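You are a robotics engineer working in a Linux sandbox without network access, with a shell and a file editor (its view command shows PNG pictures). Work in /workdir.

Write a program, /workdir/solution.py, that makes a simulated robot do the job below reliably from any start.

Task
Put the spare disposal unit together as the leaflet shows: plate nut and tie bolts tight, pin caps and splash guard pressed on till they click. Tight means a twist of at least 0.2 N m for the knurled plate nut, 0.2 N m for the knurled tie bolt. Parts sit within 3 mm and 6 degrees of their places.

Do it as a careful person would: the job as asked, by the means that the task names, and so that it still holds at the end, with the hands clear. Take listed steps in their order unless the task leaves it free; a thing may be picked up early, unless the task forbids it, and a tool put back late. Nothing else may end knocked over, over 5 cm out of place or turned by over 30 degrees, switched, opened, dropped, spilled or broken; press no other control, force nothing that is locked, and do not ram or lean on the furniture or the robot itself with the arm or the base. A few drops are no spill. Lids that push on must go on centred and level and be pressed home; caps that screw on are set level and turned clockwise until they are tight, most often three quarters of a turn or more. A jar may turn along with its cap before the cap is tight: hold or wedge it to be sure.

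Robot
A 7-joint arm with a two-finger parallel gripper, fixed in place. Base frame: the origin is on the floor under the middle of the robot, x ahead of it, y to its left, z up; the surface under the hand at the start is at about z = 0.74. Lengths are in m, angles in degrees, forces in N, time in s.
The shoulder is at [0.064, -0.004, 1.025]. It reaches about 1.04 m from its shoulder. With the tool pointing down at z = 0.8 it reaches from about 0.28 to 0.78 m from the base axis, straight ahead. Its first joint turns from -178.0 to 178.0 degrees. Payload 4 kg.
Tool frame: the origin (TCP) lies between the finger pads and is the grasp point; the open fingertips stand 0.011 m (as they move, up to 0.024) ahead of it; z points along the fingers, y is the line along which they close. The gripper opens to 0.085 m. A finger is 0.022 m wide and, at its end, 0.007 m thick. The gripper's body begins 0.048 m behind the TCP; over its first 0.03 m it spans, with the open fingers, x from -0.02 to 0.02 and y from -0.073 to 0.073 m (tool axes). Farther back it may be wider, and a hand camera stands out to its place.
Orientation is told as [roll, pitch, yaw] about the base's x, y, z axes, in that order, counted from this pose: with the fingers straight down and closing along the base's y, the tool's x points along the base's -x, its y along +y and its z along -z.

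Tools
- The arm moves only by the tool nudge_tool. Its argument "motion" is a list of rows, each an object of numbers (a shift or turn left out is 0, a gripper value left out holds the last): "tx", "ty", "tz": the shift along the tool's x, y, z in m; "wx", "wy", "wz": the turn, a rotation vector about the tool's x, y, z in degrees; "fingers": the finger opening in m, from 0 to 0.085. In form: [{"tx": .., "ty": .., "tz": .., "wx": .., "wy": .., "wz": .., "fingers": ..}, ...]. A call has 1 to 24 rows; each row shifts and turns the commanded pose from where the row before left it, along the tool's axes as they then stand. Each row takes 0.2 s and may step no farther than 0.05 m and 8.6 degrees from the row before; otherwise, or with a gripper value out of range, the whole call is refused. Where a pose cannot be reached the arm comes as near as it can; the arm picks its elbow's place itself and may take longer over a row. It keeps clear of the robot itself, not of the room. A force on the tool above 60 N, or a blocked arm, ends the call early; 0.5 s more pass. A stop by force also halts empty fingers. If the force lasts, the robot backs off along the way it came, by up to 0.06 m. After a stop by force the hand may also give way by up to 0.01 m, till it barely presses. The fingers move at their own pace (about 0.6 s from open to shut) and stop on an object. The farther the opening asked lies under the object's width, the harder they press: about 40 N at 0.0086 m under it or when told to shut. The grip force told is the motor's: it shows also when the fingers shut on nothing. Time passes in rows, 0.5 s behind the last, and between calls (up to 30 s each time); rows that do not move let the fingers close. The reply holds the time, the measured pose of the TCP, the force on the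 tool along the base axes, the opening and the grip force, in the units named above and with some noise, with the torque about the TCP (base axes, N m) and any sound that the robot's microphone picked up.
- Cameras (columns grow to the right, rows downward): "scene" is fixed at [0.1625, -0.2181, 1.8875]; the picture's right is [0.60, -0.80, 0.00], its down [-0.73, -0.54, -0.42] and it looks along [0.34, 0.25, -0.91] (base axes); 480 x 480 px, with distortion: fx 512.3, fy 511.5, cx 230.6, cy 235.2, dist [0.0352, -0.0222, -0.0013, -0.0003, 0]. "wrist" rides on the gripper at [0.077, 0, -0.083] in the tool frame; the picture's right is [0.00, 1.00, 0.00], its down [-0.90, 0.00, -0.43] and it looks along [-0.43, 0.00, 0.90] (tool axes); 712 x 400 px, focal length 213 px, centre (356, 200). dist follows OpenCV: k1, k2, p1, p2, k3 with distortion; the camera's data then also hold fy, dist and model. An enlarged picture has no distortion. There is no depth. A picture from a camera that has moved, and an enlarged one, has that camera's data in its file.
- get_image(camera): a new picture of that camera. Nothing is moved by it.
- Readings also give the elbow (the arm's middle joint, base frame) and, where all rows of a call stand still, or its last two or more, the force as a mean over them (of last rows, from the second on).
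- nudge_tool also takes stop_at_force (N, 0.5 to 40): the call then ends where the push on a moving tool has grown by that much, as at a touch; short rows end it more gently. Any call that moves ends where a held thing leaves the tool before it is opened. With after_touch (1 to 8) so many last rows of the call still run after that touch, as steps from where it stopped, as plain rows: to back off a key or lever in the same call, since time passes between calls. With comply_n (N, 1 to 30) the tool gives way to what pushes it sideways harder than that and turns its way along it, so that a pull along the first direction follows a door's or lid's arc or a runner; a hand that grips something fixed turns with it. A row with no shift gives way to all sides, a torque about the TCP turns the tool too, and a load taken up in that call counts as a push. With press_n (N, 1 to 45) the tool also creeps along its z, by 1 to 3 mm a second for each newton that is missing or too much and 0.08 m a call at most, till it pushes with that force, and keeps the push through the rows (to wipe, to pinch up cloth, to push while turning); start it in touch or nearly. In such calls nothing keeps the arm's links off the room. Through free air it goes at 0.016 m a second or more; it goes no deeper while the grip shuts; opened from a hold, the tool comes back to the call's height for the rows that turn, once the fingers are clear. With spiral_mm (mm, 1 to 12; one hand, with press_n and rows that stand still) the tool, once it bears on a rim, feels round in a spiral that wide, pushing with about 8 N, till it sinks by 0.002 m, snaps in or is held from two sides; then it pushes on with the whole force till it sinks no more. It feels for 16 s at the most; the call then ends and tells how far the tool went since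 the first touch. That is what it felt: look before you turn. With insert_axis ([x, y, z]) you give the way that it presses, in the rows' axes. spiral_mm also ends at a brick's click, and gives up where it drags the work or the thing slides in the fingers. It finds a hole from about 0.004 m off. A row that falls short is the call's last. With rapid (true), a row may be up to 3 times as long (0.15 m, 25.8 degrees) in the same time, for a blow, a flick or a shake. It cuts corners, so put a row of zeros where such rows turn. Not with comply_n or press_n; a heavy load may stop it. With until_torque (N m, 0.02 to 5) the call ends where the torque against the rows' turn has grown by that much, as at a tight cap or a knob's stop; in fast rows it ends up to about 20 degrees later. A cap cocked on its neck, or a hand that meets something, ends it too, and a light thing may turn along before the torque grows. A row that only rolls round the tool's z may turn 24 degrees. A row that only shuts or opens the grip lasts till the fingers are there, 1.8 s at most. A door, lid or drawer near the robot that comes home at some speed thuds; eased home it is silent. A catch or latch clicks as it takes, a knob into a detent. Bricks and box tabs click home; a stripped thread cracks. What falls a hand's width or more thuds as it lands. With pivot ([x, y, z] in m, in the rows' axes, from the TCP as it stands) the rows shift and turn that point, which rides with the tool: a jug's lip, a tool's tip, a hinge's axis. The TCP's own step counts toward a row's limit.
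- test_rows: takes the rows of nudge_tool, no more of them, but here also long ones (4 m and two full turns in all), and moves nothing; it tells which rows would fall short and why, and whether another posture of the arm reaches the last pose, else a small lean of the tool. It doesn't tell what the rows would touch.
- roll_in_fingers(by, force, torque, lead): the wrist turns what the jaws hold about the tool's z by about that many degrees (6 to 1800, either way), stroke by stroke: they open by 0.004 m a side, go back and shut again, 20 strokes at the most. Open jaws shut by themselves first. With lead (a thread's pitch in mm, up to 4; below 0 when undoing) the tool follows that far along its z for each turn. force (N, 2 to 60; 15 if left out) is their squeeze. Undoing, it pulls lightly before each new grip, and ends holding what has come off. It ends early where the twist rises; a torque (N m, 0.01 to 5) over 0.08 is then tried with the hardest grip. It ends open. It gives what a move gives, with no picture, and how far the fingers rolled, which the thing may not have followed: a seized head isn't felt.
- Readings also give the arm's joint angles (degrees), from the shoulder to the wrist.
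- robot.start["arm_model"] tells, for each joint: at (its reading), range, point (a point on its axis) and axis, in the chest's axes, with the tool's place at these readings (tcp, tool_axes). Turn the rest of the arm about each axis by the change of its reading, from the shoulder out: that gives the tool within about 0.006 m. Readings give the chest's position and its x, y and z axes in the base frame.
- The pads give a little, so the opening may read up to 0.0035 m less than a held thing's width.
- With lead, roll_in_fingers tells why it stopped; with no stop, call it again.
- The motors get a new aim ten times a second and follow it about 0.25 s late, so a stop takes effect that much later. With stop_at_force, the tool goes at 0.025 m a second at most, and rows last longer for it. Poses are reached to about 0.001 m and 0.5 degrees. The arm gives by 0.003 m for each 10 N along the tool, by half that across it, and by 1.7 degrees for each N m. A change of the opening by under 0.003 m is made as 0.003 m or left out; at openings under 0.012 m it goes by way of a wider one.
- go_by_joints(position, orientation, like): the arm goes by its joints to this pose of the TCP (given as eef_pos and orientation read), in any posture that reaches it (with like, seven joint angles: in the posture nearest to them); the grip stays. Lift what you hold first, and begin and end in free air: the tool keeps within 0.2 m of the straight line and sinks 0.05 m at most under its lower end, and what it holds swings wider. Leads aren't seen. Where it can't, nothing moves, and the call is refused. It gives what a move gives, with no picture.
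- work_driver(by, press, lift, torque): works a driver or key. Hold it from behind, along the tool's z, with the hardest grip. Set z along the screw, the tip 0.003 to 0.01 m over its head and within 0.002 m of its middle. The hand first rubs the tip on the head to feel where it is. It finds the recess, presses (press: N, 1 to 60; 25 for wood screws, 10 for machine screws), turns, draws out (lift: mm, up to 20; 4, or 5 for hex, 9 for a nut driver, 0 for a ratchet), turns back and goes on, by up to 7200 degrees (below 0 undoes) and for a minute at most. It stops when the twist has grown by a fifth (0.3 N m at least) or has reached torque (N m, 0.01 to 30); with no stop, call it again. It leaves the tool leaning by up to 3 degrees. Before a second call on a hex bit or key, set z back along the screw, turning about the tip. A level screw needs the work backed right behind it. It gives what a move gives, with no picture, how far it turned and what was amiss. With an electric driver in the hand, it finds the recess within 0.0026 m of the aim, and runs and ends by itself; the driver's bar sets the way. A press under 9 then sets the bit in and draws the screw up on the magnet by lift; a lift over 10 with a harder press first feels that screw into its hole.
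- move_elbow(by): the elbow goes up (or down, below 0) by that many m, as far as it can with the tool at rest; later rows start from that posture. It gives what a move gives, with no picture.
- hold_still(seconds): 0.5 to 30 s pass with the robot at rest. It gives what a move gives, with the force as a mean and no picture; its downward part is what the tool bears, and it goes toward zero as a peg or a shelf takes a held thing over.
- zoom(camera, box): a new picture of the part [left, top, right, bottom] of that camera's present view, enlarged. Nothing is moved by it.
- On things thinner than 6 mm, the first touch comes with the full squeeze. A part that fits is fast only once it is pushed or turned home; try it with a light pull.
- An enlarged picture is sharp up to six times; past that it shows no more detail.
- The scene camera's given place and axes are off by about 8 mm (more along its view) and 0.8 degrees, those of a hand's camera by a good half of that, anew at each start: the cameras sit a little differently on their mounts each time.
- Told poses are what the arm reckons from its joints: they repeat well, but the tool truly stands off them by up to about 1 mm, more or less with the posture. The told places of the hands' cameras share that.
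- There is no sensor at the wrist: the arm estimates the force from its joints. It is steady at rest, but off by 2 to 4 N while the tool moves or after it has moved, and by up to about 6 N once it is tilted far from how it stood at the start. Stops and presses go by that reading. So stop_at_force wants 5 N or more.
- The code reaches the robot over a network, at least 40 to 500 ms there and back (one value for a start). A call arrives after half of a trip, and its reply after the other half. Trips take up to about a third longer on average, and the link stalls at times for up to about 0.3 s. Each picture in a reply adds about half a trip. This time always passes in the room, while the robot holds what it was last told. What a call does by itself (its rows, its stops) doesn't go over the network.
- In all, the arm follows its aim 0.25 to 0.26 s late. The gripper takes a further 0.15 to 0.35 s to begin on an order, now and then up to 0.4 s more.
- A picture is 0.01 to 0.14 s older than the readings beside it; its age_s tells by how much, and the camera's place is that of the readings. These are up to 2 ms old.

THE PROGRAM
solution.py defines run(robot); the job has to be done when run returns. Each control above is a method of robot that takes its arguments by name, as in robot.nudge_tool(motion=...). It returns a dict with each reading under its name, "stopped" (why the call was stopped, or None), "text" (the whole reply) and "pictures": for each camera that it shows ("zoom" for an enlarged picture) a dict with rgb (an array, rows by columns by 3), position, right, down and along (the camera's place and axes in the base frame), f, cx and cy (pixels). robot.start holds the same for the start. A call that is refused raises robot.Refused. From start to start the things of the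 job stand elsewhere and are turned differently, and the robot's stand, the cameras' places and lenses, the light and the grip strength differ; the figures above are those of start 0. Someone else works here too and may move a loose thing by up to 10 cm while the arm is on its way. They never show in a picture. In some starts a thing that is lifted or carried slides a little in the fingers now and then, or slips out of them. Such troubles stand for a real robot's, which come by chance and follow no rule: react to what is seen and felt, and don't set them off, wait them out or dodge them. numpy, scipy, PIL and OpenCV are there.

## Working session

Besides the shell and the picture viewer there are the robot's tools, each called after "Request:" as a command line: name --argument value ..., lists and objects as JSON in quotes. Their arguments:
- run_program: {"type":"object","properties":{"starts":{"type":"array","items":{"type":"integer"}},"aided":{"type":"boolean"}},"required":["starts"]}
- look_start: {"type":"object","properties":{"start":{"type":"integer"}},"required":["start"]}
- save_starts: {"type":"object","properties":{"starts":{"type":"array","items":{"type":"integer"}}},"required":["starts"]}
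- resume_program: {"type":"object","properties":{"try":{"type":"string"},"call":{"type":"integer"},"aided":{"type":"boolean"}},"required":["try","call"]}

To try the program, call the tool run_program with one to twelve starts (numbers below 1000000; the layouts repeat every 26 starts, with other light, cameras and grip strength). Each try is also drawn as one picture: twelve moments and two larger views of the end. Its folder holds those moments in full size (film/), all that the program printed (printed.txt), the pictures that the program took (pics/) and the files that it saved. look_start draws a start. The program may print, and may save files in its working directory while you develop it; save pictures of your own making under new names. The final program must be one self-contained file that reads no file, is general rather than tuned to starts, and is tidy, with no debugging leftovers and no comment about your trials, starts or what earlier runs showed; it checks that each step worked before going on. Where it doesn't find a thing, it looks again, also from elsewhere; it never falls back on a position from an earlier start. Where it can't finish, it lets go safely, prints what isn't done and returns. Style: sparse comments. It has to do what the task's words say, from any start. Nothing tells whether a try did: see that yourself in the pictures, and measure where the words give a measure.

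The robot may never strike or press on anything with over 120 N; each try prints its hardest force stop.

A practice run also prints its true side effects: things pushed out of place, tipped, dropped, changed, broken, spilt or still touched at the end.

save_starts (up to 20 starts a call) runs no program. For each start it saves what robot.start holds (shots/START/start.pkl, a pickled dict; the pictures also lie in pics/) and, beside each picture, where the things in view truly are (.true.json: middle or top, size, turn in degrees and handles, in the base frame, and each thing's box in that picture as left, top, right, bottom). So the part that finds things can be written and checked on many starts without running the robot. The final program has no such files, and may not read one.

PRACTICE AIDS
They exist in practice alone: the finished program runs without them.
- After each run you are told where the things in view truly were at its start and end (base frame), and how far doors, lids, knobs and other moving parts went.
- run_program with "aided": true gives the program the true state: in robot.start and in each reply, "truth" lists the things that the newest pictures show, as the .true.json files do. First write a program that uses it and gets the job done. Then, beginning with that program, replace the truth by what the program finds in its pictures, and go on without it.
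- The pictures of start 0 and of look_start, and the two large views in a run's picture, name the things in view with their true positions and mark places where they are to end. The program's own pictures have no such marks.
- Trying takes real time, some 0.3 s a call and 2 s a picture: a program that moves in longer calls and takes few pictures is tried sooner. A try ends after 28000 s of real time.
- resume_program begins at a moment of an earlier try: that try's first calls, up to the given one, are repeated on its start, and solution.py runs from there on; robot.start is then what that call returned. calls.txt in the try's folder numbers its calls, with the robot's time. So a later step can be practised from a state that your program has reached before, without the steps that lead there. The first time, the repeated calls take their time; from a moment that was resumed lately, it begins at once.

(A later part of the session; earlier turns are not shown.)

```bash
cd /workdir && cat src/e_arm.py src/f_bench.py
```

```text
# ---------------------------------------------------------------- the arm

class Trouble(Exception):
    """A step did not work out."""


def between(A, B, share):
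    turn = rotvec(A[:3, :3].T @ B[:3, :3])
    return pose(A[:3, 3] + share * (B[:3, 3] - A[:3, 3]), A[:3, :3] @ rot(share * turn))


def gap(A, B):
    return np.linalg.norm(B[:3, 3] - A[:3, 3]), np.linalg.norm(rotvec(A[:3, :3].T @ B[:3, :3]))


class Arm:
    def __init__(self, robot):
        self.robot, self.reply = robot, robot.start
        self.aim, self.clicks = self.tool, 0
        model = robot.start["arm_model"]
        points = 1000 * (np.array(model["point"] + [model["tcp"]]) + robot.start["chest position"])
        self.shoulder = np.r_[points[0, :2], points[1, 2]]
        self.upper, self.fore, self.hand = (np.linalg.norm(points[i + 2] - points[i]) for i in (1, 3, 5))

    @property
    def tool(self):
        R = Rotation.from_euler("xyz", self.reply["orientation"], degrees=True).as_matrix()
        return pose(1000 * np.array(self.reply["eef_pos"]), R @ DOWN)

    @property
    def opening(self):
        return 1000 * self.reply["grip_width"]

    def joints(self, T):
        """Joint angles with the elbow up, or None out of reach."""
        wrist = T[:3, 3] - self.hand * T[:3, 2] - self.shoulder
        cosine = (wrist @ wrist - self.upper ** 2 - self.fore ** 2) / (2 * self.upper * self.fore)
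        if abs(cosine) > 1:
            return None
        bend = math.acos(cosine)
        lift = math.atan2(math.hypot(*wrist[:2]), wrist[2]) - math.atan2(self.fore * math.sin(bend),
                                                                         self.upper + self.fore * cosine)
        R = (rotz(bearing(wrist)) @ rot([0, math.degrees(lift + bend), 0])).T @ T[:3, :3]
        return np.array([bearing(wrist), math.degrees(lift), 0, math.degrees(bend), -bearing(R[:, 2]), tilt_of(R),
                         wrap(180 - bearing([-R[2, 0], R[2, 1]]))])

    def forward(self, q):
        upper = rotz(q[0]) @ rot([0, q[1], 0])
        fore = upper @ rotz(-q[2]) @ rot([0, q[3], 0])
        R = fore @ rotz(-q[4]) @ rot([0, q[5], 0]) @ rotz(180 - q[6])
        return pose(self.shoulder + self.upper * upper[:, 2] + self.fore * fore[:, 2] + self.hand * R[:, 2], R)

    def room(self, T):
        """Degrees left before the elbow or the wrist nears its end or a stretched posture."""
        q = self.joints(T)
        if q is None:
            return -99.0
        return min(0.6 * (q[3] - 7), 141 - q[3], 125 - abs(q[4]), q[5] - 12, 113 - q[5])

    def call(self, name, **arguments):
        try:
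            self.reply = getattr(self.robot, name)(**arguments)
        except self.robot.Refused as refusal:
            raise Trouble("a move was refused (%s)" % refusal)
        self.clicks += any(sound in str(self.reply.get("heard")) for sound in ("snap", "click"))
        return self.reply

    def rows(self, poses, fingers=None):
        rows, last = [], self.aim
        for T in poses:
            step = inv(last) @ T
            values = np.r_[step[:3, 3] / 1000, rotvec(step[:3, :3])].tolist()
            rows.append(dict(zip(("tx", "ty", "tz", "wx", "wy", "wz"), values)))
            if fingers is not None:
                rows[-1]["fingers"] = float(np.clip(fingers, 0, 85)) / 1000
            last = T
        return rows

    def line(self, goal, stride=45.0, start=None):
        start = self.aim if start is None else start
        length, angle = gap(start, goal)
        n = int(max(length / stride, angle / 8)) + 1
        return [between(start, goal, (i + 1) / n) for i in range(n)]

    def swing(self, start, goal):
        """The poses that go() passes on its way from start, which is near the present pose."""
        a, b = np.array(self.reply["joint angles"]), self.joints(goal)
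        if self.joints(self.aim) is not None:
            a += wrap(self.joints(start) - self.joints(self.aim))
        error = start[:3, 3] - self.forward(a)[:3, 3]
        shares = np.linspace(0, 1, int(np.abs(b - a) @ [0.8, 0.8, 0.5, 0.6, 0.3, 0.4, 0.1]) + 2)
        return [shifted(self.forward(a + s * (b - a)), (1 - s) * error) for s in shares]

    def go(self, goal):
        """Goes by the joints, in stages where the way bends too much for one."""
        way = self.swing(self.aim, goal)
        angles = Rotation.from_matrix(goal[:3, :3] @ DOWN).as_euler("xyz", degrees=True)
        sag = min(way[0][2, 3], goal[2, 3]) - min(T[2, 3] for T in way)
        if len(way) < 70 and sag < 35:
            try:
                self.call("go_by_joints", position=(goal[:3, 3] / 1000).tolist(), orientation=angles.tolist(),
                          like=self.joints(goal).tolist())
            except Trouble:
                if len(way) < 12:
                    raise
            else:
                return self.arrive(goal)
        self.go(way[len(way) // 2])
        self.go(goal)

    def arrive(self, goal):
        length, angle = gap(goal, self.tool)
        self.aim = self.tool if length > 1.6 or angle > 0.8 else goal
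        if self.reply["stopped"] or length > 20 or angle > 6:
            raise Trouble("a move fell short (%s)" % (self.reply["stopped"] or "out of reach"))

    def move(self, goal, stride=30.0, fingers=None):
        """Moves straight through free air."""
        poses = self.line(goal, stride) + [goal]
        for batch in itertools.batched(poses, 24):
            self.call("nudge_tool", motion=self.rows(batch, fingers))
            self.arrive(batch[-1])

    def feel(self, poses, force):
        """Moves till it meets that force; tells whether it did."""
        for batch in itertools.batched(poses, 24):
            if self.call("nudge_tool", motion=self.rows(batch), stop_at_force=force)["stopped"]:
                way = [between(a, b, s) for a, b in zip([self.aim, *batch], batch) for s in np.linspace(0, 1, 20)]
                self.aim = min(way, key=lambda T: gap(T, self.tool)[0])
                return True
            self.aim = batch[-1]
        return False

    def lower(self, goal, stride):
        """Feels its way to the goal and tells how far above it the tool ends."""
        # The force reading jumps at times without a touch, so a stop is put to the test.
        for force in (8, 13):
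            if not self.feel(self.line(goal, stride), force) or gap(self.tool, goal)[0] < 1.2:
                break
        return self.tool[2, 3] - goal[2, 3]

    def grip(self, opening):
        self.call("nudge_tool", motion=self.rows([self.aim], opening))


class HandCamera:
    def __init__(self, arm):
        self.arm = arm
        self.lens = arm.robot.start["pictures"]["wrist"]
        self.correction = np.eye(4)
        self.offsets = []

    def look(self, points=None, box=None, most=6.0):
        """An enlarged picture that holds these points, or that box."""
        tool, size = self.arm.tool, np.array(self.lens["rgb"].shape[1::-1], float)
        if box is None:
            q = apply(inv(tool @ MOUNT @ self.correction), points)
            uv = self.lens["f"] * q[:, :2] / np.maximum(q[:, 2:], 10) + [self.lens["cx"], self.lens["cy"]]
            low, high = uv.min(0).clip(0, size), uv.max(0).clip(0, size)
            half = size / 2 * np.clip(((high - low) / size).max(), 1 / most, 0.85)
            middle = np.clip((low + high) / 2, half, size - half)
            box = np.r_[middle - half, middle + half].tolist()
        picture = dict(self.arm.robot.zoom(camera="wrist", box=box)["pictures"]["zoom"])
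        # The camera's place and the tool's are told from origins that lie slightly apart.
        self.offsets.append((tool @ MOUNT)[:3, 3] / 1000 - picture["position"])
        picture["position"] = picture["position"] + np.median(self.offsets, axis=0)
        tool = camera_pose(picture) @ inv(MOUNT)
        return View(picture, self.correction, tool, [(finger_shape(self.arm.opening), tool, 0.6)])


# ---------------------------------------------------------------- what stands where

COUNTS = {"bolt": 3, "cap": 2, "lug": 2}
WIDE = [170, 38, 542, 247]
CUBE = np.array(list(itertools.product((-1, 1), repeat=3)))


class Thing:
    def __init__(self, kind, T):
        self.kind, self.shape, self.T = kind, SHAPES[kind], T
        self.on_unit = kind == "motor"

    @property
    def middle(self):
        return apply(self.T, self.shape.ball[0])

    @property
    def points(self):
        return apply(self.T, self.shape.points[::3])

    def turns(self, T):
        """The poses that look much like T."""
        turns = sorted(range(-90, 90, 2), key=abs) if self.kind == "plate" else [0]
        return [T @ pose(R=rotz(turn)) for turn in turns]

    def clearance(self, balls):
        near = np.linalg.norm(balls[:, :3] - self.middle, axis=1) < balls[:, 3] + self.shape.ball[1] + 40
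        if not near.any():
            return 40.0
        return (self.shape.distance(apply(inv(self.T), balls[near, :3])) - balls[near, 3]).min()

    def overlaps(self, other):
        core = self.middle + 0.85 * (self.points - self.middle)
        return max(np.mean(other.shape.distance(apply(inv(other.T), p)) < 1) for p in (core, self.points)) > 0.25


class Bench:
    """The things on the table, how to see them and how to move among them."""

    def __init__(self, robot):
        self.arm = Arm(robot)
        self.camera = HandCamera(self.arm)
        self.scene = View(robot.start["pictures"]["scene"])
        self.things, self.misses, self.lost = [], [], {}
        self.table, self.area = None, None
        self.held, self.grasp, self.width, self.target = None, None, None, None

    def all(self, kind):
        return [t for t in self.things if t.kind == kind]

    def the(self, kind):
        return self.all(kind)[0]

    def missing(self):
        return [kind for kind in LOOKS if len(self.all(kind)) < COUNTS.get(kind, 1)]

    def forget(self, thing):
        self.things.remove(thing)
        self.lost[thing.kind], self.held = thing.middle, None

    def lose(self, thing, why):
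        self.forget(thing)
        raise Trouble(why)

    def loose(self, kind, near):
        """The nearest such part that is not yet on the unit."""
        if all(t.on_unit for t in self.all(kind)):
            self.search(kind, self.lost.get(kind))
        return min((t for t in self.all(kind) if not t.on_unit), key=lambda t: apart(t.T, near))

    def free_spots(self, thing):
        """The two roomiest places for a part in the part of the table that is easily reached."""
        radius = 70 if thing.kind == "bolt" else thing.shape.ball[1]
        x, y, w, h = cv2.boundingRect(self.table)
        others, spots = [t for t in self.things if t is not thing], []
        for spot in itertools.product(range(x, x + w, 15), range(y, y + h, 15)):
            if 350 < math.dist(spot, self.arm.shoulder[:2]) < 620:
                ball = np.array([[*spot, TABLE + 10, radius]])
                room = min(cv2.pointPolygonTest(self.table, spot, True) - radius, *(t.clearance(ball) for t in others))
                spots.append((min(room, 35) - 0.03 * math.dist(spot, thing.middle[:2]), spot))
        best = max(spots)[1]
        return [np.array(best), np.array(max(s for s in spots if math.dist(s[1], best) > 25)[1])]

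    # ---- moving

    def clearance(self, tools, opening, but=None):
        """The least gap that the hand, and what it holds, leaves at any of these poses."""
        balls = hand_balls(opening)
        if self.held and self.held is not but:
            load = apply(self.grasp, self.held.shape.points[::4])
            balls = np.vstack([balls, np.c_[load, np.zeros(len(load))]])
        balls = np.vstack([np.c_[apply(T, balls[:, :3]), balls[:, 3]] for T in tools])
        gaps = [t.clearance(balls) for t in self.things if t not in (self.held, but)]
        gaps.append((balls[:, 2] - balls[:, 3] - TABLE)[balls[:, 3] > 5].min())
        return min(gaps)

    def within_reach(self, T, pivot=None):
        """That pose, leant about the pivot or the TCP till the arm reaches it."""
        axis = polar(1, bearing(apply(T, -self.arm.hand * UP) - self.arm.shoulder) + 90)
        poses = (nudged(T, np.r_[0, 0, 0, angle * axis], T[:3, 3] if pivot is None else pivot)
                 for angle in sorted(range(-50, 51), key=abs))
        return next((leant for leant in poses if self.arm.room(leant) >= 0), T)

    def lift(self, by):
        self.arm.move(self.within_reach(raised(self.arm.aim, by)), 15)

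    def travel(self, goal, fingers=None):
        """Goes to a pose in free air, over whatever is in the way."""
        arm = self.arm
        opening = arm.opening if fingers is None else fingers
        least = min(0, self.clearance([arm.aim, goal], opening)) - 2
        levels = np.arange(max(TABLE + 125, min(arm.aim[2, 3], goal[2, 3])), TABLE + 500, 20)
        for wanted, level in itertools.product((22, 6), levels):
            a, b = (self.within_reach(raised(T, max(0, level - T[2, 3]))) for T in (arm.aim, goal))
            if (min(arm.room(a), arm.room(b)) >= 0 and self.clearance(arm.swing(a, b), opening) >= wanted
                    and self.clearance(arm.line(a, 10) + arm.line(goal, 10, b), opening) >= least):
                break
        else:
            raise Trouble("there is no free way for the arm")
        if gap(arm.aim, a)[0] > 1 or fingers is not None and abs(fingers - arm.opening) > 2:
            arm.move(a, fingers=fingers)
        arm.go(b)
        arm.move(goal)

    # ---- looking

    def screen(self, view, but=None):
        view.screens[1:] = [(t.shape, t.T, 0.4) for t in self.things if t is not but and t.kind != "rack"]
        return view

    def look_at(self, thing, margin=6.0, points=None):
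        if self.held:
            self.held.T = self.arm.tool @ self.grasp
        points = ((thing.points[::2] if points is None else points)[:, None] + margin * CUBE).reshape(-1, 3)
        view = self.camera.look(points, most=2.8 if thing.kind == "nut" else 6.0)
        if self.held:
            self.held.T = view.tool @ self.grasp
        return self.screen(view, thing)

    def look_down(self, place, height):
        """A wide view from above that place."""
        side = math.copysign(90, self.arm.reply["joint angles"][6])
        R = rotz(bearing(place[:2] - self.arm.shoulder[:2]) - side) @ DOWN @ rot([0, 10, 0])
        spot = np.array([*place[:2], TABLE])
        self.travel(self.within_reach(pose(spot + height * UP - R @ MOUNT[:3, 3], R), spot), 85)
        return self.camera.look(box=WIDE)

    def confirm(self, thing):
        """Looks closely where a loose thing is."""
        view = self.look_at(thing, 10)
        T = scan(view, thing.shape, [thing.T], 6, 0.6)
        T = settle(view, thing.kind, scan(view, thing.shape, thing.turns(T), 1.2, 0.6))
        if shown(view, thing.shape, T) < (0.4 if colour_share(view, thing.kind, T) > 0.3 else 0.6):
            self.misses.append(thing)
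            self.lose(thing, "it is not where it was")
        thing.T = T

    def take_stock(self, views, kinds=LOOKS):
        """Adds the missing things that these views show."""
        for kind in (k for k in self.missing() if k in kinds):
            found = [f for view in views for f in detect(self.screen(view), kind) if f[0] >= 1]
            for _, T in sorted(found, key=lambda f: -f[0]):
                thing = Thing(kind, T)
                if sum(t.kind == kind and apart(t.T, T) < 8 for t in self.misses) > 1:
                    continue
                if kind in self.missing() and not any(thing.overlaps(t) for t in self.things if t.kind != "rack"):
                    self.things.append(thing)
                    if kind == "gasket" and T[2, 3] > TABLE + RACK / 2:
                        self.things = [t for t in self.things if t.kind != "rack"]
                        self.things.append(Thing("rack", pose([*T[:2, 3], TABLE])))

    def sweep(self, outward=0.0):
        """Wide views along an arc over the table."""
        middle = self.scene.on_level(self.scene.centre, TABLE) - self.arm.shoulder
        radius = np.clip(np.linalg.norm(middle[:2]), 420, 600) + outward
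        way = math.copysign(1, bearing(middle) - bearing(self.arm.aim[:3, 3] - self.arm.shoulder))
        return [self.look_down(self.arm.shoulder + polar(radius, bearing(middle) + way * turn), 430)
                for turn in range(-60, 61, 20)]

    def search(self, kind, near):
        """Looks for a missing thing from above a place, from round it, and then all over the table."""
        count, motor = len(self.all(kind)), self.the("motor").middle
        places = [] if near is None else [near] + [near + polar(110, a) for a in (0, 120, 240)]
        for place in places + [motor + polar(170, a) for a in range(0, 360, 72)]:
            self.take_stock([self.look_down(place, 330)], [kind])
            if len(self.all(kind)) > count:
                return
        for outward in (-90, 60):
            self.take_stock(self.sweep(outward), [kind])
            if len(self.all(kind)) > count:
                return
        raise Trouble("it was not found")

    def calibrate(self, views):
        """Finds how the hand camera really sits, from views of the motor from all sides."""
        motor = self.the("motor")
        views = [v for v in views if share_in_view(self.screen(v, motor), motor.shape, motor.T) > 0.8]
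        facing = bearing(motor.T[:3, 3] - self.arm.shoulder)
        side = math.copysign(1, self.arm.reply["joint angles"][6])
        for turn, lean, height in ((140, 0, 175), (50, 10, 190), (-50, 0, 175), (-140, -10, 200)):
            R = rotz(facing - side * turn) @ DOWN @ rot([0, lean, 0])
            self.travel(self.within_reach(pose(motor.T[:3, 3] + polar(-15, facing, height), R)))
            views.append(self.look_at(motor, 10))
        for span in (24, 3):
            sightings = []
            for view in views:
                poses = [shifted(motor.T, z * view.camera[:3, 2]) for z in range(-span, span + 1, 3)]
                T = scan(view, motor.shape, poses, span, 1.2, view.camera[:3, :2].T)
                sightings.append(fit([view], motor.shape, T, [5, 5, 5, 0.7, 0.7, 1.5], (8, 6, 5, 4, 3, 2, 2),
                                     pivot=apply(T, 105 * UP)))
            scores = np.array([agreement(v, motor.shape, T) for v, T in zip(views, sightings)])
            good = np.flatnonzero(scores > 0.75 * scores.max())
            self.camera.correction, motor.T = solve_mount([views[i] for i in good], [sightings[i] for i in good])
            for view in views:
                view.camera = view.told @ self.camera.correction
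        motor.T = max((motor.T @ pose(R=rotz(turn)) for turn in (0, 120, 240)),
                      key=lambda T: sum(agreement(v, OUTLET, T @ OUTLET_PLACE, 2.5) for v in views))

    def survey(self):
        views = []
        for outward in (0, -110, 80):
            views += self.sweep(outward)
            self.take_stock(views, ["motor"])
            if self.all("motor"):
                break
        else:
            raise Trouble("the motor was not found")
        self.calibrate(views)
        for view in views:
            view.camera = view.told @ self.camera.correction
        self.take_stock(views, ["gasket"])
        work = np.vstack([t.points for t in self.things if t.kind != "rack"])
        self.things.append(Thing("leaflet", find_leaflet(views, self.scene, work)))
        self.take_stock(views)
        for outward in (-130, 60):
            if self.missing():
                self.take_stock(self.sweep(outward))
        feet = np.vstack([t.points[t.points[:, 2] < TABLE + 30, :2] for t in self.things])
        self.table = cv2.convexHull(feet.astype(np.float32))
        self.area = cv2.convexHull(np.vstack([feet, self.arm.shoulder[:2]]).astype(np.float32))
```

```bash
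cd /workdir && cat src/g_hand.py src/h_job.py
```

```text
# ---------------------------------------------------------------- handling the parts

# A grip: distance from the part's axis, width, the heights between which it holds, and from which sides.
Grip = namedtuple("Grip", "radius width low top sides", defaults=[range(0, 360, 15)])
# push: distance from the axis and opening at which the fingertips press on the part's top.
# seat: its height on its base; entry and release: how far above that it engages and is let go.
Part = namedtuple("Part", "name grips push base seat entry release")
PARTS = {
    "seal": Part("shaft seal", [Grip(0, 30, 1.5, 8)], (0, 14), "motor", 85.5, 36.5, 0),
    "plate": Part("turning plate", [Grip(0, 28, 5.5, 15, np.arange(7.5, 360, 15))], (0, 14), "motor", 93.3, 28.7, 0),
    "nut": Part("plate nut", [Grip(0, 26, 8, 20)], None, "motor", 109.3, 12.7, 9),
    "lug": Part("swivel lug", [Grip(0, 26.8, 2, 10, (90, 270)), Grip(0, 12.9, 2, 10, (0, 180))],
                (0, 14), "plate", 4, 18, 0),
    "cap": Part("pin cap", [Grip(0, 14, 3, 11)], (0, 0), "plate", 14.3, 8, 1.5),
    "ring": Part("slotted ring", [Grip(48.9, 5.3, 20, 35)], (49.5, 0), "motor", 85.3, 19.7, 0),
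    "gasket": Part("gasket", [Grip(56.4, 11.2, 1.8, 5.5)], (48.9, 12), "motor", 105, 15.5, 14.0),
    "hopper": Part("hopper", [Grip(39.8, 6.4, 64, 86)], (0, 74), "motor", 110.9, 13.1, 0),
    "bolt": Part("tie bolt", [Grip(0, 25, 76, 88), Grip(0, 6, 45, 63), Grip(0, 6, 20, 40)],
                 None, "motor", 95.7, 9.3, 5.3),
    "mount": Part("mounting ring", [Grip(48.9, 13.4, 4, 9)], (39.8, 13), "hopper", 54, 32, 28.6),
    "guard": Part("splash guard", [Grip(33.2, 30.6, 6, 16)], (0, 74), "hopper", 75, 11, 7),
}
PITCH = {"nut": 1.5, "bolt": 1.0}
CLICKING = ("cap", "guard")
LEANS = (0, -8, 8, -15, 15, -22, 22, -30, 30, -38, 38)
ASIDE = ((0, 0), (0, 0), (1, 0), (-1, 0), (0, 1), (0, -1), (2, 0), (-2, 0))
Plan = namedtuple("Plan", "grasp width seat")
Site = namedtuple("Site", "base place entry release")


def takes(thing, grip, leans):
    """Tool poses that take a resting part in that grip, leaning by these angles from its axis."""
    T, tip, lying = thing.T, finger_tip(grip.width), tilt_of(thing.T) > 45
    for side, flip, lean in itertools.product(grip.sides, (0, 180) if grip.radius else (0,), leans):
        R = T[:3, :3] @ rotz(side - 90 + flip) @ DOWN @ rot([0, lean, 0])
        middle = apply(T, polar(grip.radius, side, (grip.low + grip.top) / 2))
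        if lying:
            floor = max(thing.points[:, 2].min() + 2 + (grip.width / 2 + 12.5) * abs(R[2, 1]), middle[2] - 10)
        else:
            floor = apply(T, polar(grip.radius, side, grip.low))[2]
        if R[2, 2] < -0.45 and (middle[2] > floor + 2 if lying else abs(R[2, 1]) < 0.16):
            along = np.clip(-12 * R[2, 0], -3, 3)
            depth = (middle[2] - floor - (11 - abs(along)) * abs(R[2, 0])) / -R[2, 2]
            yield pose(middle - R @ [along, 0, tip - depth], R)


def free_opening(kind, width):
    """The opening at which the fingers can be lifted off a part."""
    return (25 if kind == "bolt" else width) + 8


def period_of(kind):
    return 0 if kind == "bolt" else LOOKS[kind][2]


def seat_of(site, base=None):
    base = site.base.T if base is None else base
    return pose(base[:3, 3], rotz(bearing(base[:, 0]))) @ pose(site.place)


def ends(site, kind):
    """The poses in which a part may be let go at a site."""
    return [seat_of(site) @ pose(site.release * UP, rotz(turn)) for turn in range(0, 360, period_of(kind) or 15)]


def aligned(seat, thing):
    """The seat, turned as near to a part's pose as that part's symmetry allows."""
    turn, period = rotvec(seat[:3, :3].T @ thing.T[:3, :3])[2], period_of(thing.kind)
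    return seat @ pose(R=rotz(period * round(turn / period) if period else turn))


class Handler(Bench):
    """Picks parts up and puts them down."""

    def over_unit(self, seat):
        """How far above that seat a part clears the whole unit."""
        return max(t.points[:, 2].max() for t in self.things if t.on_unit) + 12 - seat[2, 3]

    def strain(self, T, rise):
        lean, wrist = 180 - tilt_of(T), apply(T, -self.arm.hand * UP)
        room = min(self.arm.room(T), self.arm.room(raised(T, rise)))
        if room < 0 or cv2.pointPolygonTest(self.area, wrist[:2].tolist(), True) < -140:
            return math.inf
        room = min(room, 165 - 0.4 * lean - abs(self.arm.joints(T)[6]))
        return math.inf if room < 0 else 0.1 * max(0, 10 - room) + (lean / 20) ** 1.5

    def crowding(self, T, opening, but=None):
        room = self.clearance([raised(T, h) for h in (0, 3, 12, 24, 40, 60, 85, 115, 150)], opening, but)
        return math.inf if room < 0 else 0.4 * max(0, 3.5 - room) + 3 * max(0, 1 - room)

    def easiest(self, poses, rise, opening, but, extra=lambda T: 0.0):
        """The hand pose that is best reached from above."""
        roll = self.arm.reply["joint angles"][6]
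        costs = [(self.strain(T, rise) + self.crowding(T, opening, but) + extra(T)
                  + abs(self.arm.joints(T)[6] - roll) / 400, T) for T in poses if self.strain(T, rise) < math.inf]
        cost, best = min(costs, key=lambda c: c[0], default=(math.inf, None))
        if cost == math.inf:
            raise Trouble("the hand has no room there")
        return best

    def plan(self, thing, seats, leans=None):
        """The easiest grasp that also lets the hand bring the part down to one of the seats."""
        arm, options, known = self.arm, [], {}

        def once(measure, T, *more):
            key = (measure.__name__, *np.round(T[:3].ravel(), 2))
            if key not in known:
                known[key] = measure(T, *more)
            return known[key]

        rise = max(self.over_unit(seats[0]), 45)
        leans = leans or (range(-60, 11, 10) if thing.kind == "bolt" else LEANS)
        picks = [(rank, grip.width, pick) for rank, grip in enumerate(PARTS[thing.kind].grips)
                 for pick in takes(thing, grip, leans)]
        for rank, width, pick in picks:
            grasp, strain = inv(pick) @ thing.T, self.strain(pick, 45) + 2 * rank + 15 * abs(pick[2, 1])
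            for seat in seats if strain < math.inf else ():
                place = seat @ inv(grasp)
                cost = strain + once(self.strain, place, rise)
                if cost < math.inf:
                    roll = [arm.reply["joint angles"][6], once(arm.joints, pick)[6], once(arm.joints, place)[6]]
                    options.append((cost + np.abs(np.diff(roll)).sum() / 400, pick, place, Plan(grasp, width, seat)))
        least, best = math.inf, None
        for cost, pick, place, plan in sorted(options, key=lambda o: o[0]):
            if cost >= least:
                break
            cost += once(self.crowding, pick, plan.width + 10)
            if cost < least:
                cost += once(self.crowding, place, free_opening(thing.kind, plan.width), thing)
            if cost < least:
                least, best = cost, plan
        return best

    def pick(self, thing, plan):
        arm, (grasp, width, _) = self.arm, plan
        self.travel(raised(thing.T @ inv(grasp), 45), width + 10)
        self.confirm(thing)
        goal = thing.T @ inv(grasp)
        arm.move(raised(goal, 32))
        if arm.lower(goal, 5) > 2:
            self.lose(thing, "the fingers met something")
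        # A hard grip squashes the seal's bore.
        arm.grip(width - (4 if thing.kind == "seal" else 9))
        lag = inv(arm.tool) @ goal
        self.grasp = pose(lag[:3, 3] * [1, 0, 1], rot(rotvec(lag[:3, :3]) * [0, 1, 0])) @ grasp
        self.held, self.width, self.target = thing, width, None
        if not self.holds():
            self.lose(thing, "the fingers did not close on it")
        arm.move(raised(arm.aim, 45), 20)

    def holds(self):
        return max(1, self.width - 6) < self.arm.opening < self.width + 3 and self.arm.reply["gripper_force"] > 2

    def check_grasp(self):
        """Sees how the held part sits in the fingers."""
        thing = self.held
        if not self.holds():
            raise Trouble("it slipped out of the fingers")
        view = self.look_at(thing, 8)
        axes, pivot = view.tool[:3, :3], apply(view.tool, 18 * UP)
        fits = []
        for span, swings in ((1.5, [0]), (7, range(-15, 16, 3))):
            poses = [nudged(thing.T, np.r_[0, 0, 0, axes @ [side, swing, 0]], pivot)
                     for swing in swings for side in ((-1.5, 0, 1.5) if thing.kind == "bolt" else [0])]
            T = scan(view, thing.shape, poses, span, 0.5, axes[:, [0, 2 if span > 2 else 1]].T)
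            T = scan(view, thing.shape, thing.turns(T), 0.5, 0.25, axes[:, :2].T)
            T = fit([view], thing.shape, T, [0.6 * span, 0.5, 0.6 * span, 1, 2, 1], (8, 6, 4, 3, 2, 2), axes, pivot)
            fits.append((shown(view, thing.shape, T) - 0.015 * span, T))
        score, thing.T = max(fits, key=lambda f: f[0])
        if score < 0.25:
            raise Trouble("it does not sit well in the fingers")
        self.grasp = inv(view.tool) @ thing.T

    def release(self):
        thing, arm = self.held, self.arm
        thing.T, self.held = arm.tool @ self.grasp, None
        arm.grip(free_opening(thing.kind, self.width))
        self.lift(35)

    def set_down(self, rests):
        """Puts the held part on the table, in one of these poses."""
        thing, arm = self.held, self.arm
        self.target, opening = None, free_opening(thing.kind, self.width)
        goal = self.easiest([raised(T, 1) @ inv(self.grasp) for T in rests], 45, opening, thing)
        self.travel(raised(goal, 45))
        arm.lower(goal, 4)
        self.release()
        thing.T = raised(goal @ self.grasp, -1)

    def rests(self, thing, tilt):
        return [rest(thing.kind, spot, turn, tilt) for spot in self.free_spots(thing) for turn in range(0, 360, 30)]

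    def sight(self, site):
        """Where a seat is, as seen from the hand's present place."""
        base, mouth = site.base, apply(seat_of(site), site.entry * UP)
        view = self.look_at(base, 25, mouth[None]) if self.held.kind == "bolt" else self.look_at(base)
        base.T = scan(view, base.shape, base.turns(base.T), 0, 0.6)
        T = scan(view, base.shape, [base.T], 1.0, 0.25, view.camera[:3, :2].T)
        sigma = [0.5, 0.5, 0.3, 0, 0, 2 * (base.kind == "plate")]
        return seat_of(site, fit([view], base.shape, T, sigma, (4, 3, 2, 2)))

    def carry(self, site, end):
        self.target = site
        self.travel(raised(end, max(site.entry - site.release + 12, self.over_unit(end))) @ inv(self.grasp))
        self.check_grasp()

    def insert(self, site):
        """Brings the held part down to where it is let go, and tells its seat."""
        thing, arm, depth = self.held, self.arm, site.entry - site.release
        goal = raised(aligned(seat_of(site), thing), site.release) @ inv(self.grasp)
        for aside in ASIDE:
            if arm.room(raised(goal, depth + 6)) < -4 or self.clearance([goal], arm.opening, thing) < -3:
                raise Trouble("the hand has no room there")
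            arm.lower(raised(goal, depth + 6), 5)
            self.check_grasp()
            seat = aligned(self.sight(site), thing)
            goal = shifted(raised(seat, site.release) @ inv(self.grasp), rotz(bearing(arm.aim[:, 1]) + 90)[:, :2] @ aside)
            arm.move(raised(goal, depth + 3))
            for above in (depth - 8, 0) if depth > 30 else (0,):
                if (short := arm.lower(raised(goal, above), 2)) > 2:
                    break
            print("DEPTH", thing.kind, (arm.tool[:3, 3] - goal[:3, 3]).round(2))
            if not self.holds():
                raise Trouble("it slipped out of the fingers")
            if short < 2:
                return seat
            arm.move(raised(goal, depth + 9), 10)
        raise Trouble("it does not go into its place")

    def inspect(self, thing, seat, entry):
        """Looks how a part stands over its seat."""
        view = self.look_at(thing, 10)
        heights = np.arange(0, min(entry, 36) + 3, 1.5)
        poses = [raised(seat, h) for h in heights]
        if thing.kind in ("gasket", "mount", "ring", "guard"):
            poses += [raised(seat, h) @ pose(R=rot(polar(tilt, side)))
                      for h in heights[2::2] for tilt in (4, 8) if h > 0.7 * tilt for side in range(0, 360, 45)]
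        if thing.kind == "bolt":
            poses += [nudged(raised(seat, h), np.r_[0, 0, 0, polar(tilt, side)], apply(seat, 66 * UP))
                      for h in (1, 9) for tilt in range(2, 17, 2) for side in range(0, 360, 15)]
        T = scan(view, thing.shape, thing.turns(scan(view, thing.shape, poses, 0.5, 0.5)), 0.5, 0.5)
        thing.T = fit([view], thing.shape, T, [0.6, 0.6, 1.5, 1, 1, 2 if period_of(thing.kind) else 0])
        if shown(view, thing.shape, thing.T) < 0.4:
            self.lose(thing, "it is not seen in its place")

    def stands(self, thing):
        """The holes of the block, in which a lying bolt can be stood up."""
        if thing.kind != "bolt" or tilt_of(thing.T) < 45:
            return []
        block = self.loose("block", thing.T)
        self.look_down(block.middle, 270)
        self.confirm(block)
        return [Site(block, (x, 0, 6), 34, 4) for x in (0, -60, 60)]

    def regrasp(self, thing, site):
        """Leaves a part where it can be taken in a better grasp."""
        stands = self.stands(thing)
        for stand in stands:
            if plan := self.plan(thing, ends(stand, thing.kind)):
                self.pick(thing, plan)
                self.carry(stand, plan.seat)
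                seat = self.insert(stand)
                self.release()
                return self.inspect(thing, seat, stand.entry)
        for onward in [site] + stands[:1]:
            rests = [T for T in self.rests(thing, TILTS[thing.kind][0])
                     if thing.kind != "bolt" or self.plan(Thing(thing.kind, T), ends(onward, thing.kind))]
            if plan := rests and self.plan(thing, rests, range(-105, 106, 15)):
                self.pick(thing, plan)
                return self.set_down([plan.seat])
        self.lose(thing, "it lies where the hand cannot take it")

    def fetch(self, thing, site):
        """Takes a part and carries it over that site."""
        for _ in range(4):
            if plan := self.plan(thing, ends(site, thing.kind)):
                self.pick(thing, plan)
                return self.carry(site, plan.seat)
            self.regrasp(thing, site)
        raise Trouble("no grasp brings it to its place")

    def recover(self):
        """Gets the hand free and empty after a mishap."""
        arm, thing, site = self.arm, self.held, self.target
        if thing:
            thing.T = arm.tool @ self.grasp
        if thing and self.holds():
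            self.lift(np.clip(self.over_unit(thing.T), 0, 110))
            return self.set_down(self.rests(thing, TILTS[thing.kind][0]))
        if thing:
            self.forget(thing)
        arm.grip(free_opening(thing and thing.kind, arm.opening))
        self.lift(40 * (arm.aim[2, 3] < TABLE + 300))
        if thing and site and apart(thing.T, seat_of(site)) < 50:
            # It may have fallen into its place.
            thing.T = aligned(seat_of(site), thing)
            self.things.append(thing)
            self.inspect(thing, thing.T, site.entry)
            thing.on_unit = site.base.on_unit


# ---------------------------------------------------------------- the job

TWIST = 0.35
TRIES = 10


class Job(Handler):
    def site(self, kind, place):
        part = PARTS[kind]
        return Site(self.the(part.base), (*place[:2], part.seat), part.entry, part.release)

    def occupant(self, kind, site):
        return next((t for t in self.all(kind) if t.on_unit and apart(t.T, seat_of(site)) < 25), None)

    def sits(self, thing, site, height=0.0):
        """Looks whether a part sits squarely, no more than that high over its seat."""
        self.inspect(thing, aligned(seat_of(site), thing), site.entry)
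        seat = aligned(seat_of(site), thing)
        return thing.T[2, 3] - seat[2, 3] < height + 2.2 and gap(seat, thing.T)[1] < 4.5 and apart(seat, thing.T) < 3

    def put_on(self, thing, site):
        arm = self.arm
        if thing.kind == "bolt":
            ears = [Site(self.the("hopper"), (*hole[:2], -15), 69, site.entry + 9) for hole in HOLES]
            ear = min(ears, key=lambda e: apart(seat_of(e), seat_of(site)))
            self.fetch(thing, ear._replace(release=site.release))
            self.insert(ear)
            self.check_grasp()
        else:
            self.fetch(thing, site)
        self.insert(site)
        if thing.kind == "cap":
            start = arm.aim
            arm.feel(arm.line(raised(start, -22), 1.5), 28)
            arm.move(raised(start, arm.tool[2, 3] - start[2, 3]), 6)
        thing.on_unit = True
        self.release()
        return thing

    def press(self, thing, seat, force):
        """Pushes a part down with the fingertips, on its high side if it is a ring."""
        part, arm = PARTS[thing.kind], self.arm
        radius, opening = part.push
        top = part.grips[0].top + finger_tip(opening)
        rise = max(0, thing.T[2, 3] - seat[2, 3]) + 15
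        poses = [seat @ pose(polar(radius, side, top), rotz(side + flip) @ DOWN)
                 for side in ((90,) if thing.kind == "lug" else range(0, 360, 15)) for flip in (-90, 90)]
        goal = self.easiest(poses, rise, opening, thing, lambda T: (T[:2, 3] - seat[:2, 3]) @ thing.T[:2, 2])
        self.travel(raised(goal, rise), opening)
        arm.feel(arm.line(raised(goal, -0.7 * force), 2), force)
        print("DEPTH press", thing.kind, (arm.tool[:3, 3] - goal[:3, 3]).round(2))
        arm.move(raised(goal, rise), 10)
        self.lift(20)

    def install(self, kind, place):
        part, site, clicks = PARTS[kind], self.site(kind, place), self.arm.clicks
        thing = self.occupant(kind, site) or self.put_on(self.loose(kind, seat_of(site)), site)
        forces = [32, 38, 40] if kind in CLICKING else [10, 15] if part.push else []
        firm = kind not in CLICKING or self.arm.clicks > clicks
        while not (self.sits(thing, site, part.release if kind in PITCH else 0) and firm):
            if not forces or apart(thing.T, seat_of(site)) > 4:
                thing.on_unit = False
                raise Trouble("it does not sit in its place")
            self.press(thing, aligned(seat_of(site), thing), forces.pop(0))
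            firm = True

    def tighten(self, kind, place):
        arm, grip, site = self.arm, PARTS[kind].grips[0], self.site(kind, place)
        if not self.occupant(kind, site):
            self.install(kind, place)
        thing, seat = self.occupant(kind, site), seat_of(site)
        thing.T = raised(seat, thing.T[2, 3] - seat[2, 3])
        goal = self.easiest(takes(thing, grip, [0]), 18, grip.width + 12, thing, lambda T: abs(arm.joints(T)[6]) / 100)
        self.travel(raised(goal, 18), grip.width + 10)
        arm.lower(goal, 5)
        for _ in range(5):
            stopped = arm.call("roll_in_fingers", by=1800, torque=TWIST, lead=PITCH[kind])["stopped"]
            arm.aim = arm.tool
            if stopped:
                break
        arm.grip(grip.width + 12)
        self.lift(35)
        if not self.sits(thing, site) or "twist" not in (stopped or ""):
            # Where the thread has not taken, the part is put in anew.
            thing.on_unit = thing.T[2, 3] - seat[2, 3] < site.release - 1
            raise Trouble("it did not come tight")

    def carry_out(self, action, kind, place):
        for attempt in range(TRIES):
            try:
                if attempt:
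                    self.recover()
                return action(self, kind, place)
            except Trouble:
                if attempt == TRIES - 1:
                    raise

    def withdraw(self):
        for _ in range(2):
            with contextlib.suppress(Trouble):
                if self.held:
                    self.recover()
        with contextlib.suppress(Trouble):
            if self.held:
                self.arm.lower(raised(self.arm.aim, TABLE - self.arm.aim[2, 3]), 5)
                self.release()
            self.lift(max(0, TABLE + 330 - self.arm.aim[2, 3]))


AXIS = [np.zeros(3)]
PINS = [polar(PIN_RADIUS, side) for side in (0, 180)]
HOLES = [polar(EAR_RADIUS, ear) for ear in EARS]
LEAFLET = [
    (Job.install, "seal", AXIS), (Job.install, "plate", AXIS), (Job.install, "nut", AXIS), (Job.tighten, "nut", AXIS),
    (Job.install, "lug", PINS), (Job.install, "cap", PINS), (Job.install, "ring", AXIS),
    (Job.install, "gasket", AXIS), (Job.install, "hopper", AXIS), (Job.install, "bolt", HOLES),
    (Job.tighten, "bolt", HOLES + HOLES[:2]), (Job.install, "mount", AXIS), (Job.install, "guard", AXIS),
]
STEPS = [(action, kind, place) for action, kind, places in LEAFLET for place in places]


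def run(robot):
    job, left = Job(robot), list(STEPS)
    try:
        job.survey()
        while left:
            job.carry_out(*left[0])
            left.pop(0)
        print("The disposal unit is put together.")
    except Trouble as trouble:
        undone = dict.fromkeys("%s the %s" % (action.__name__, PARTS[kind].name) for action, kind, _ in left)
        print("Stopped, as %s. Not done: %s." % (trouble, ", ".join(undone)))
    job.withdraw()
```

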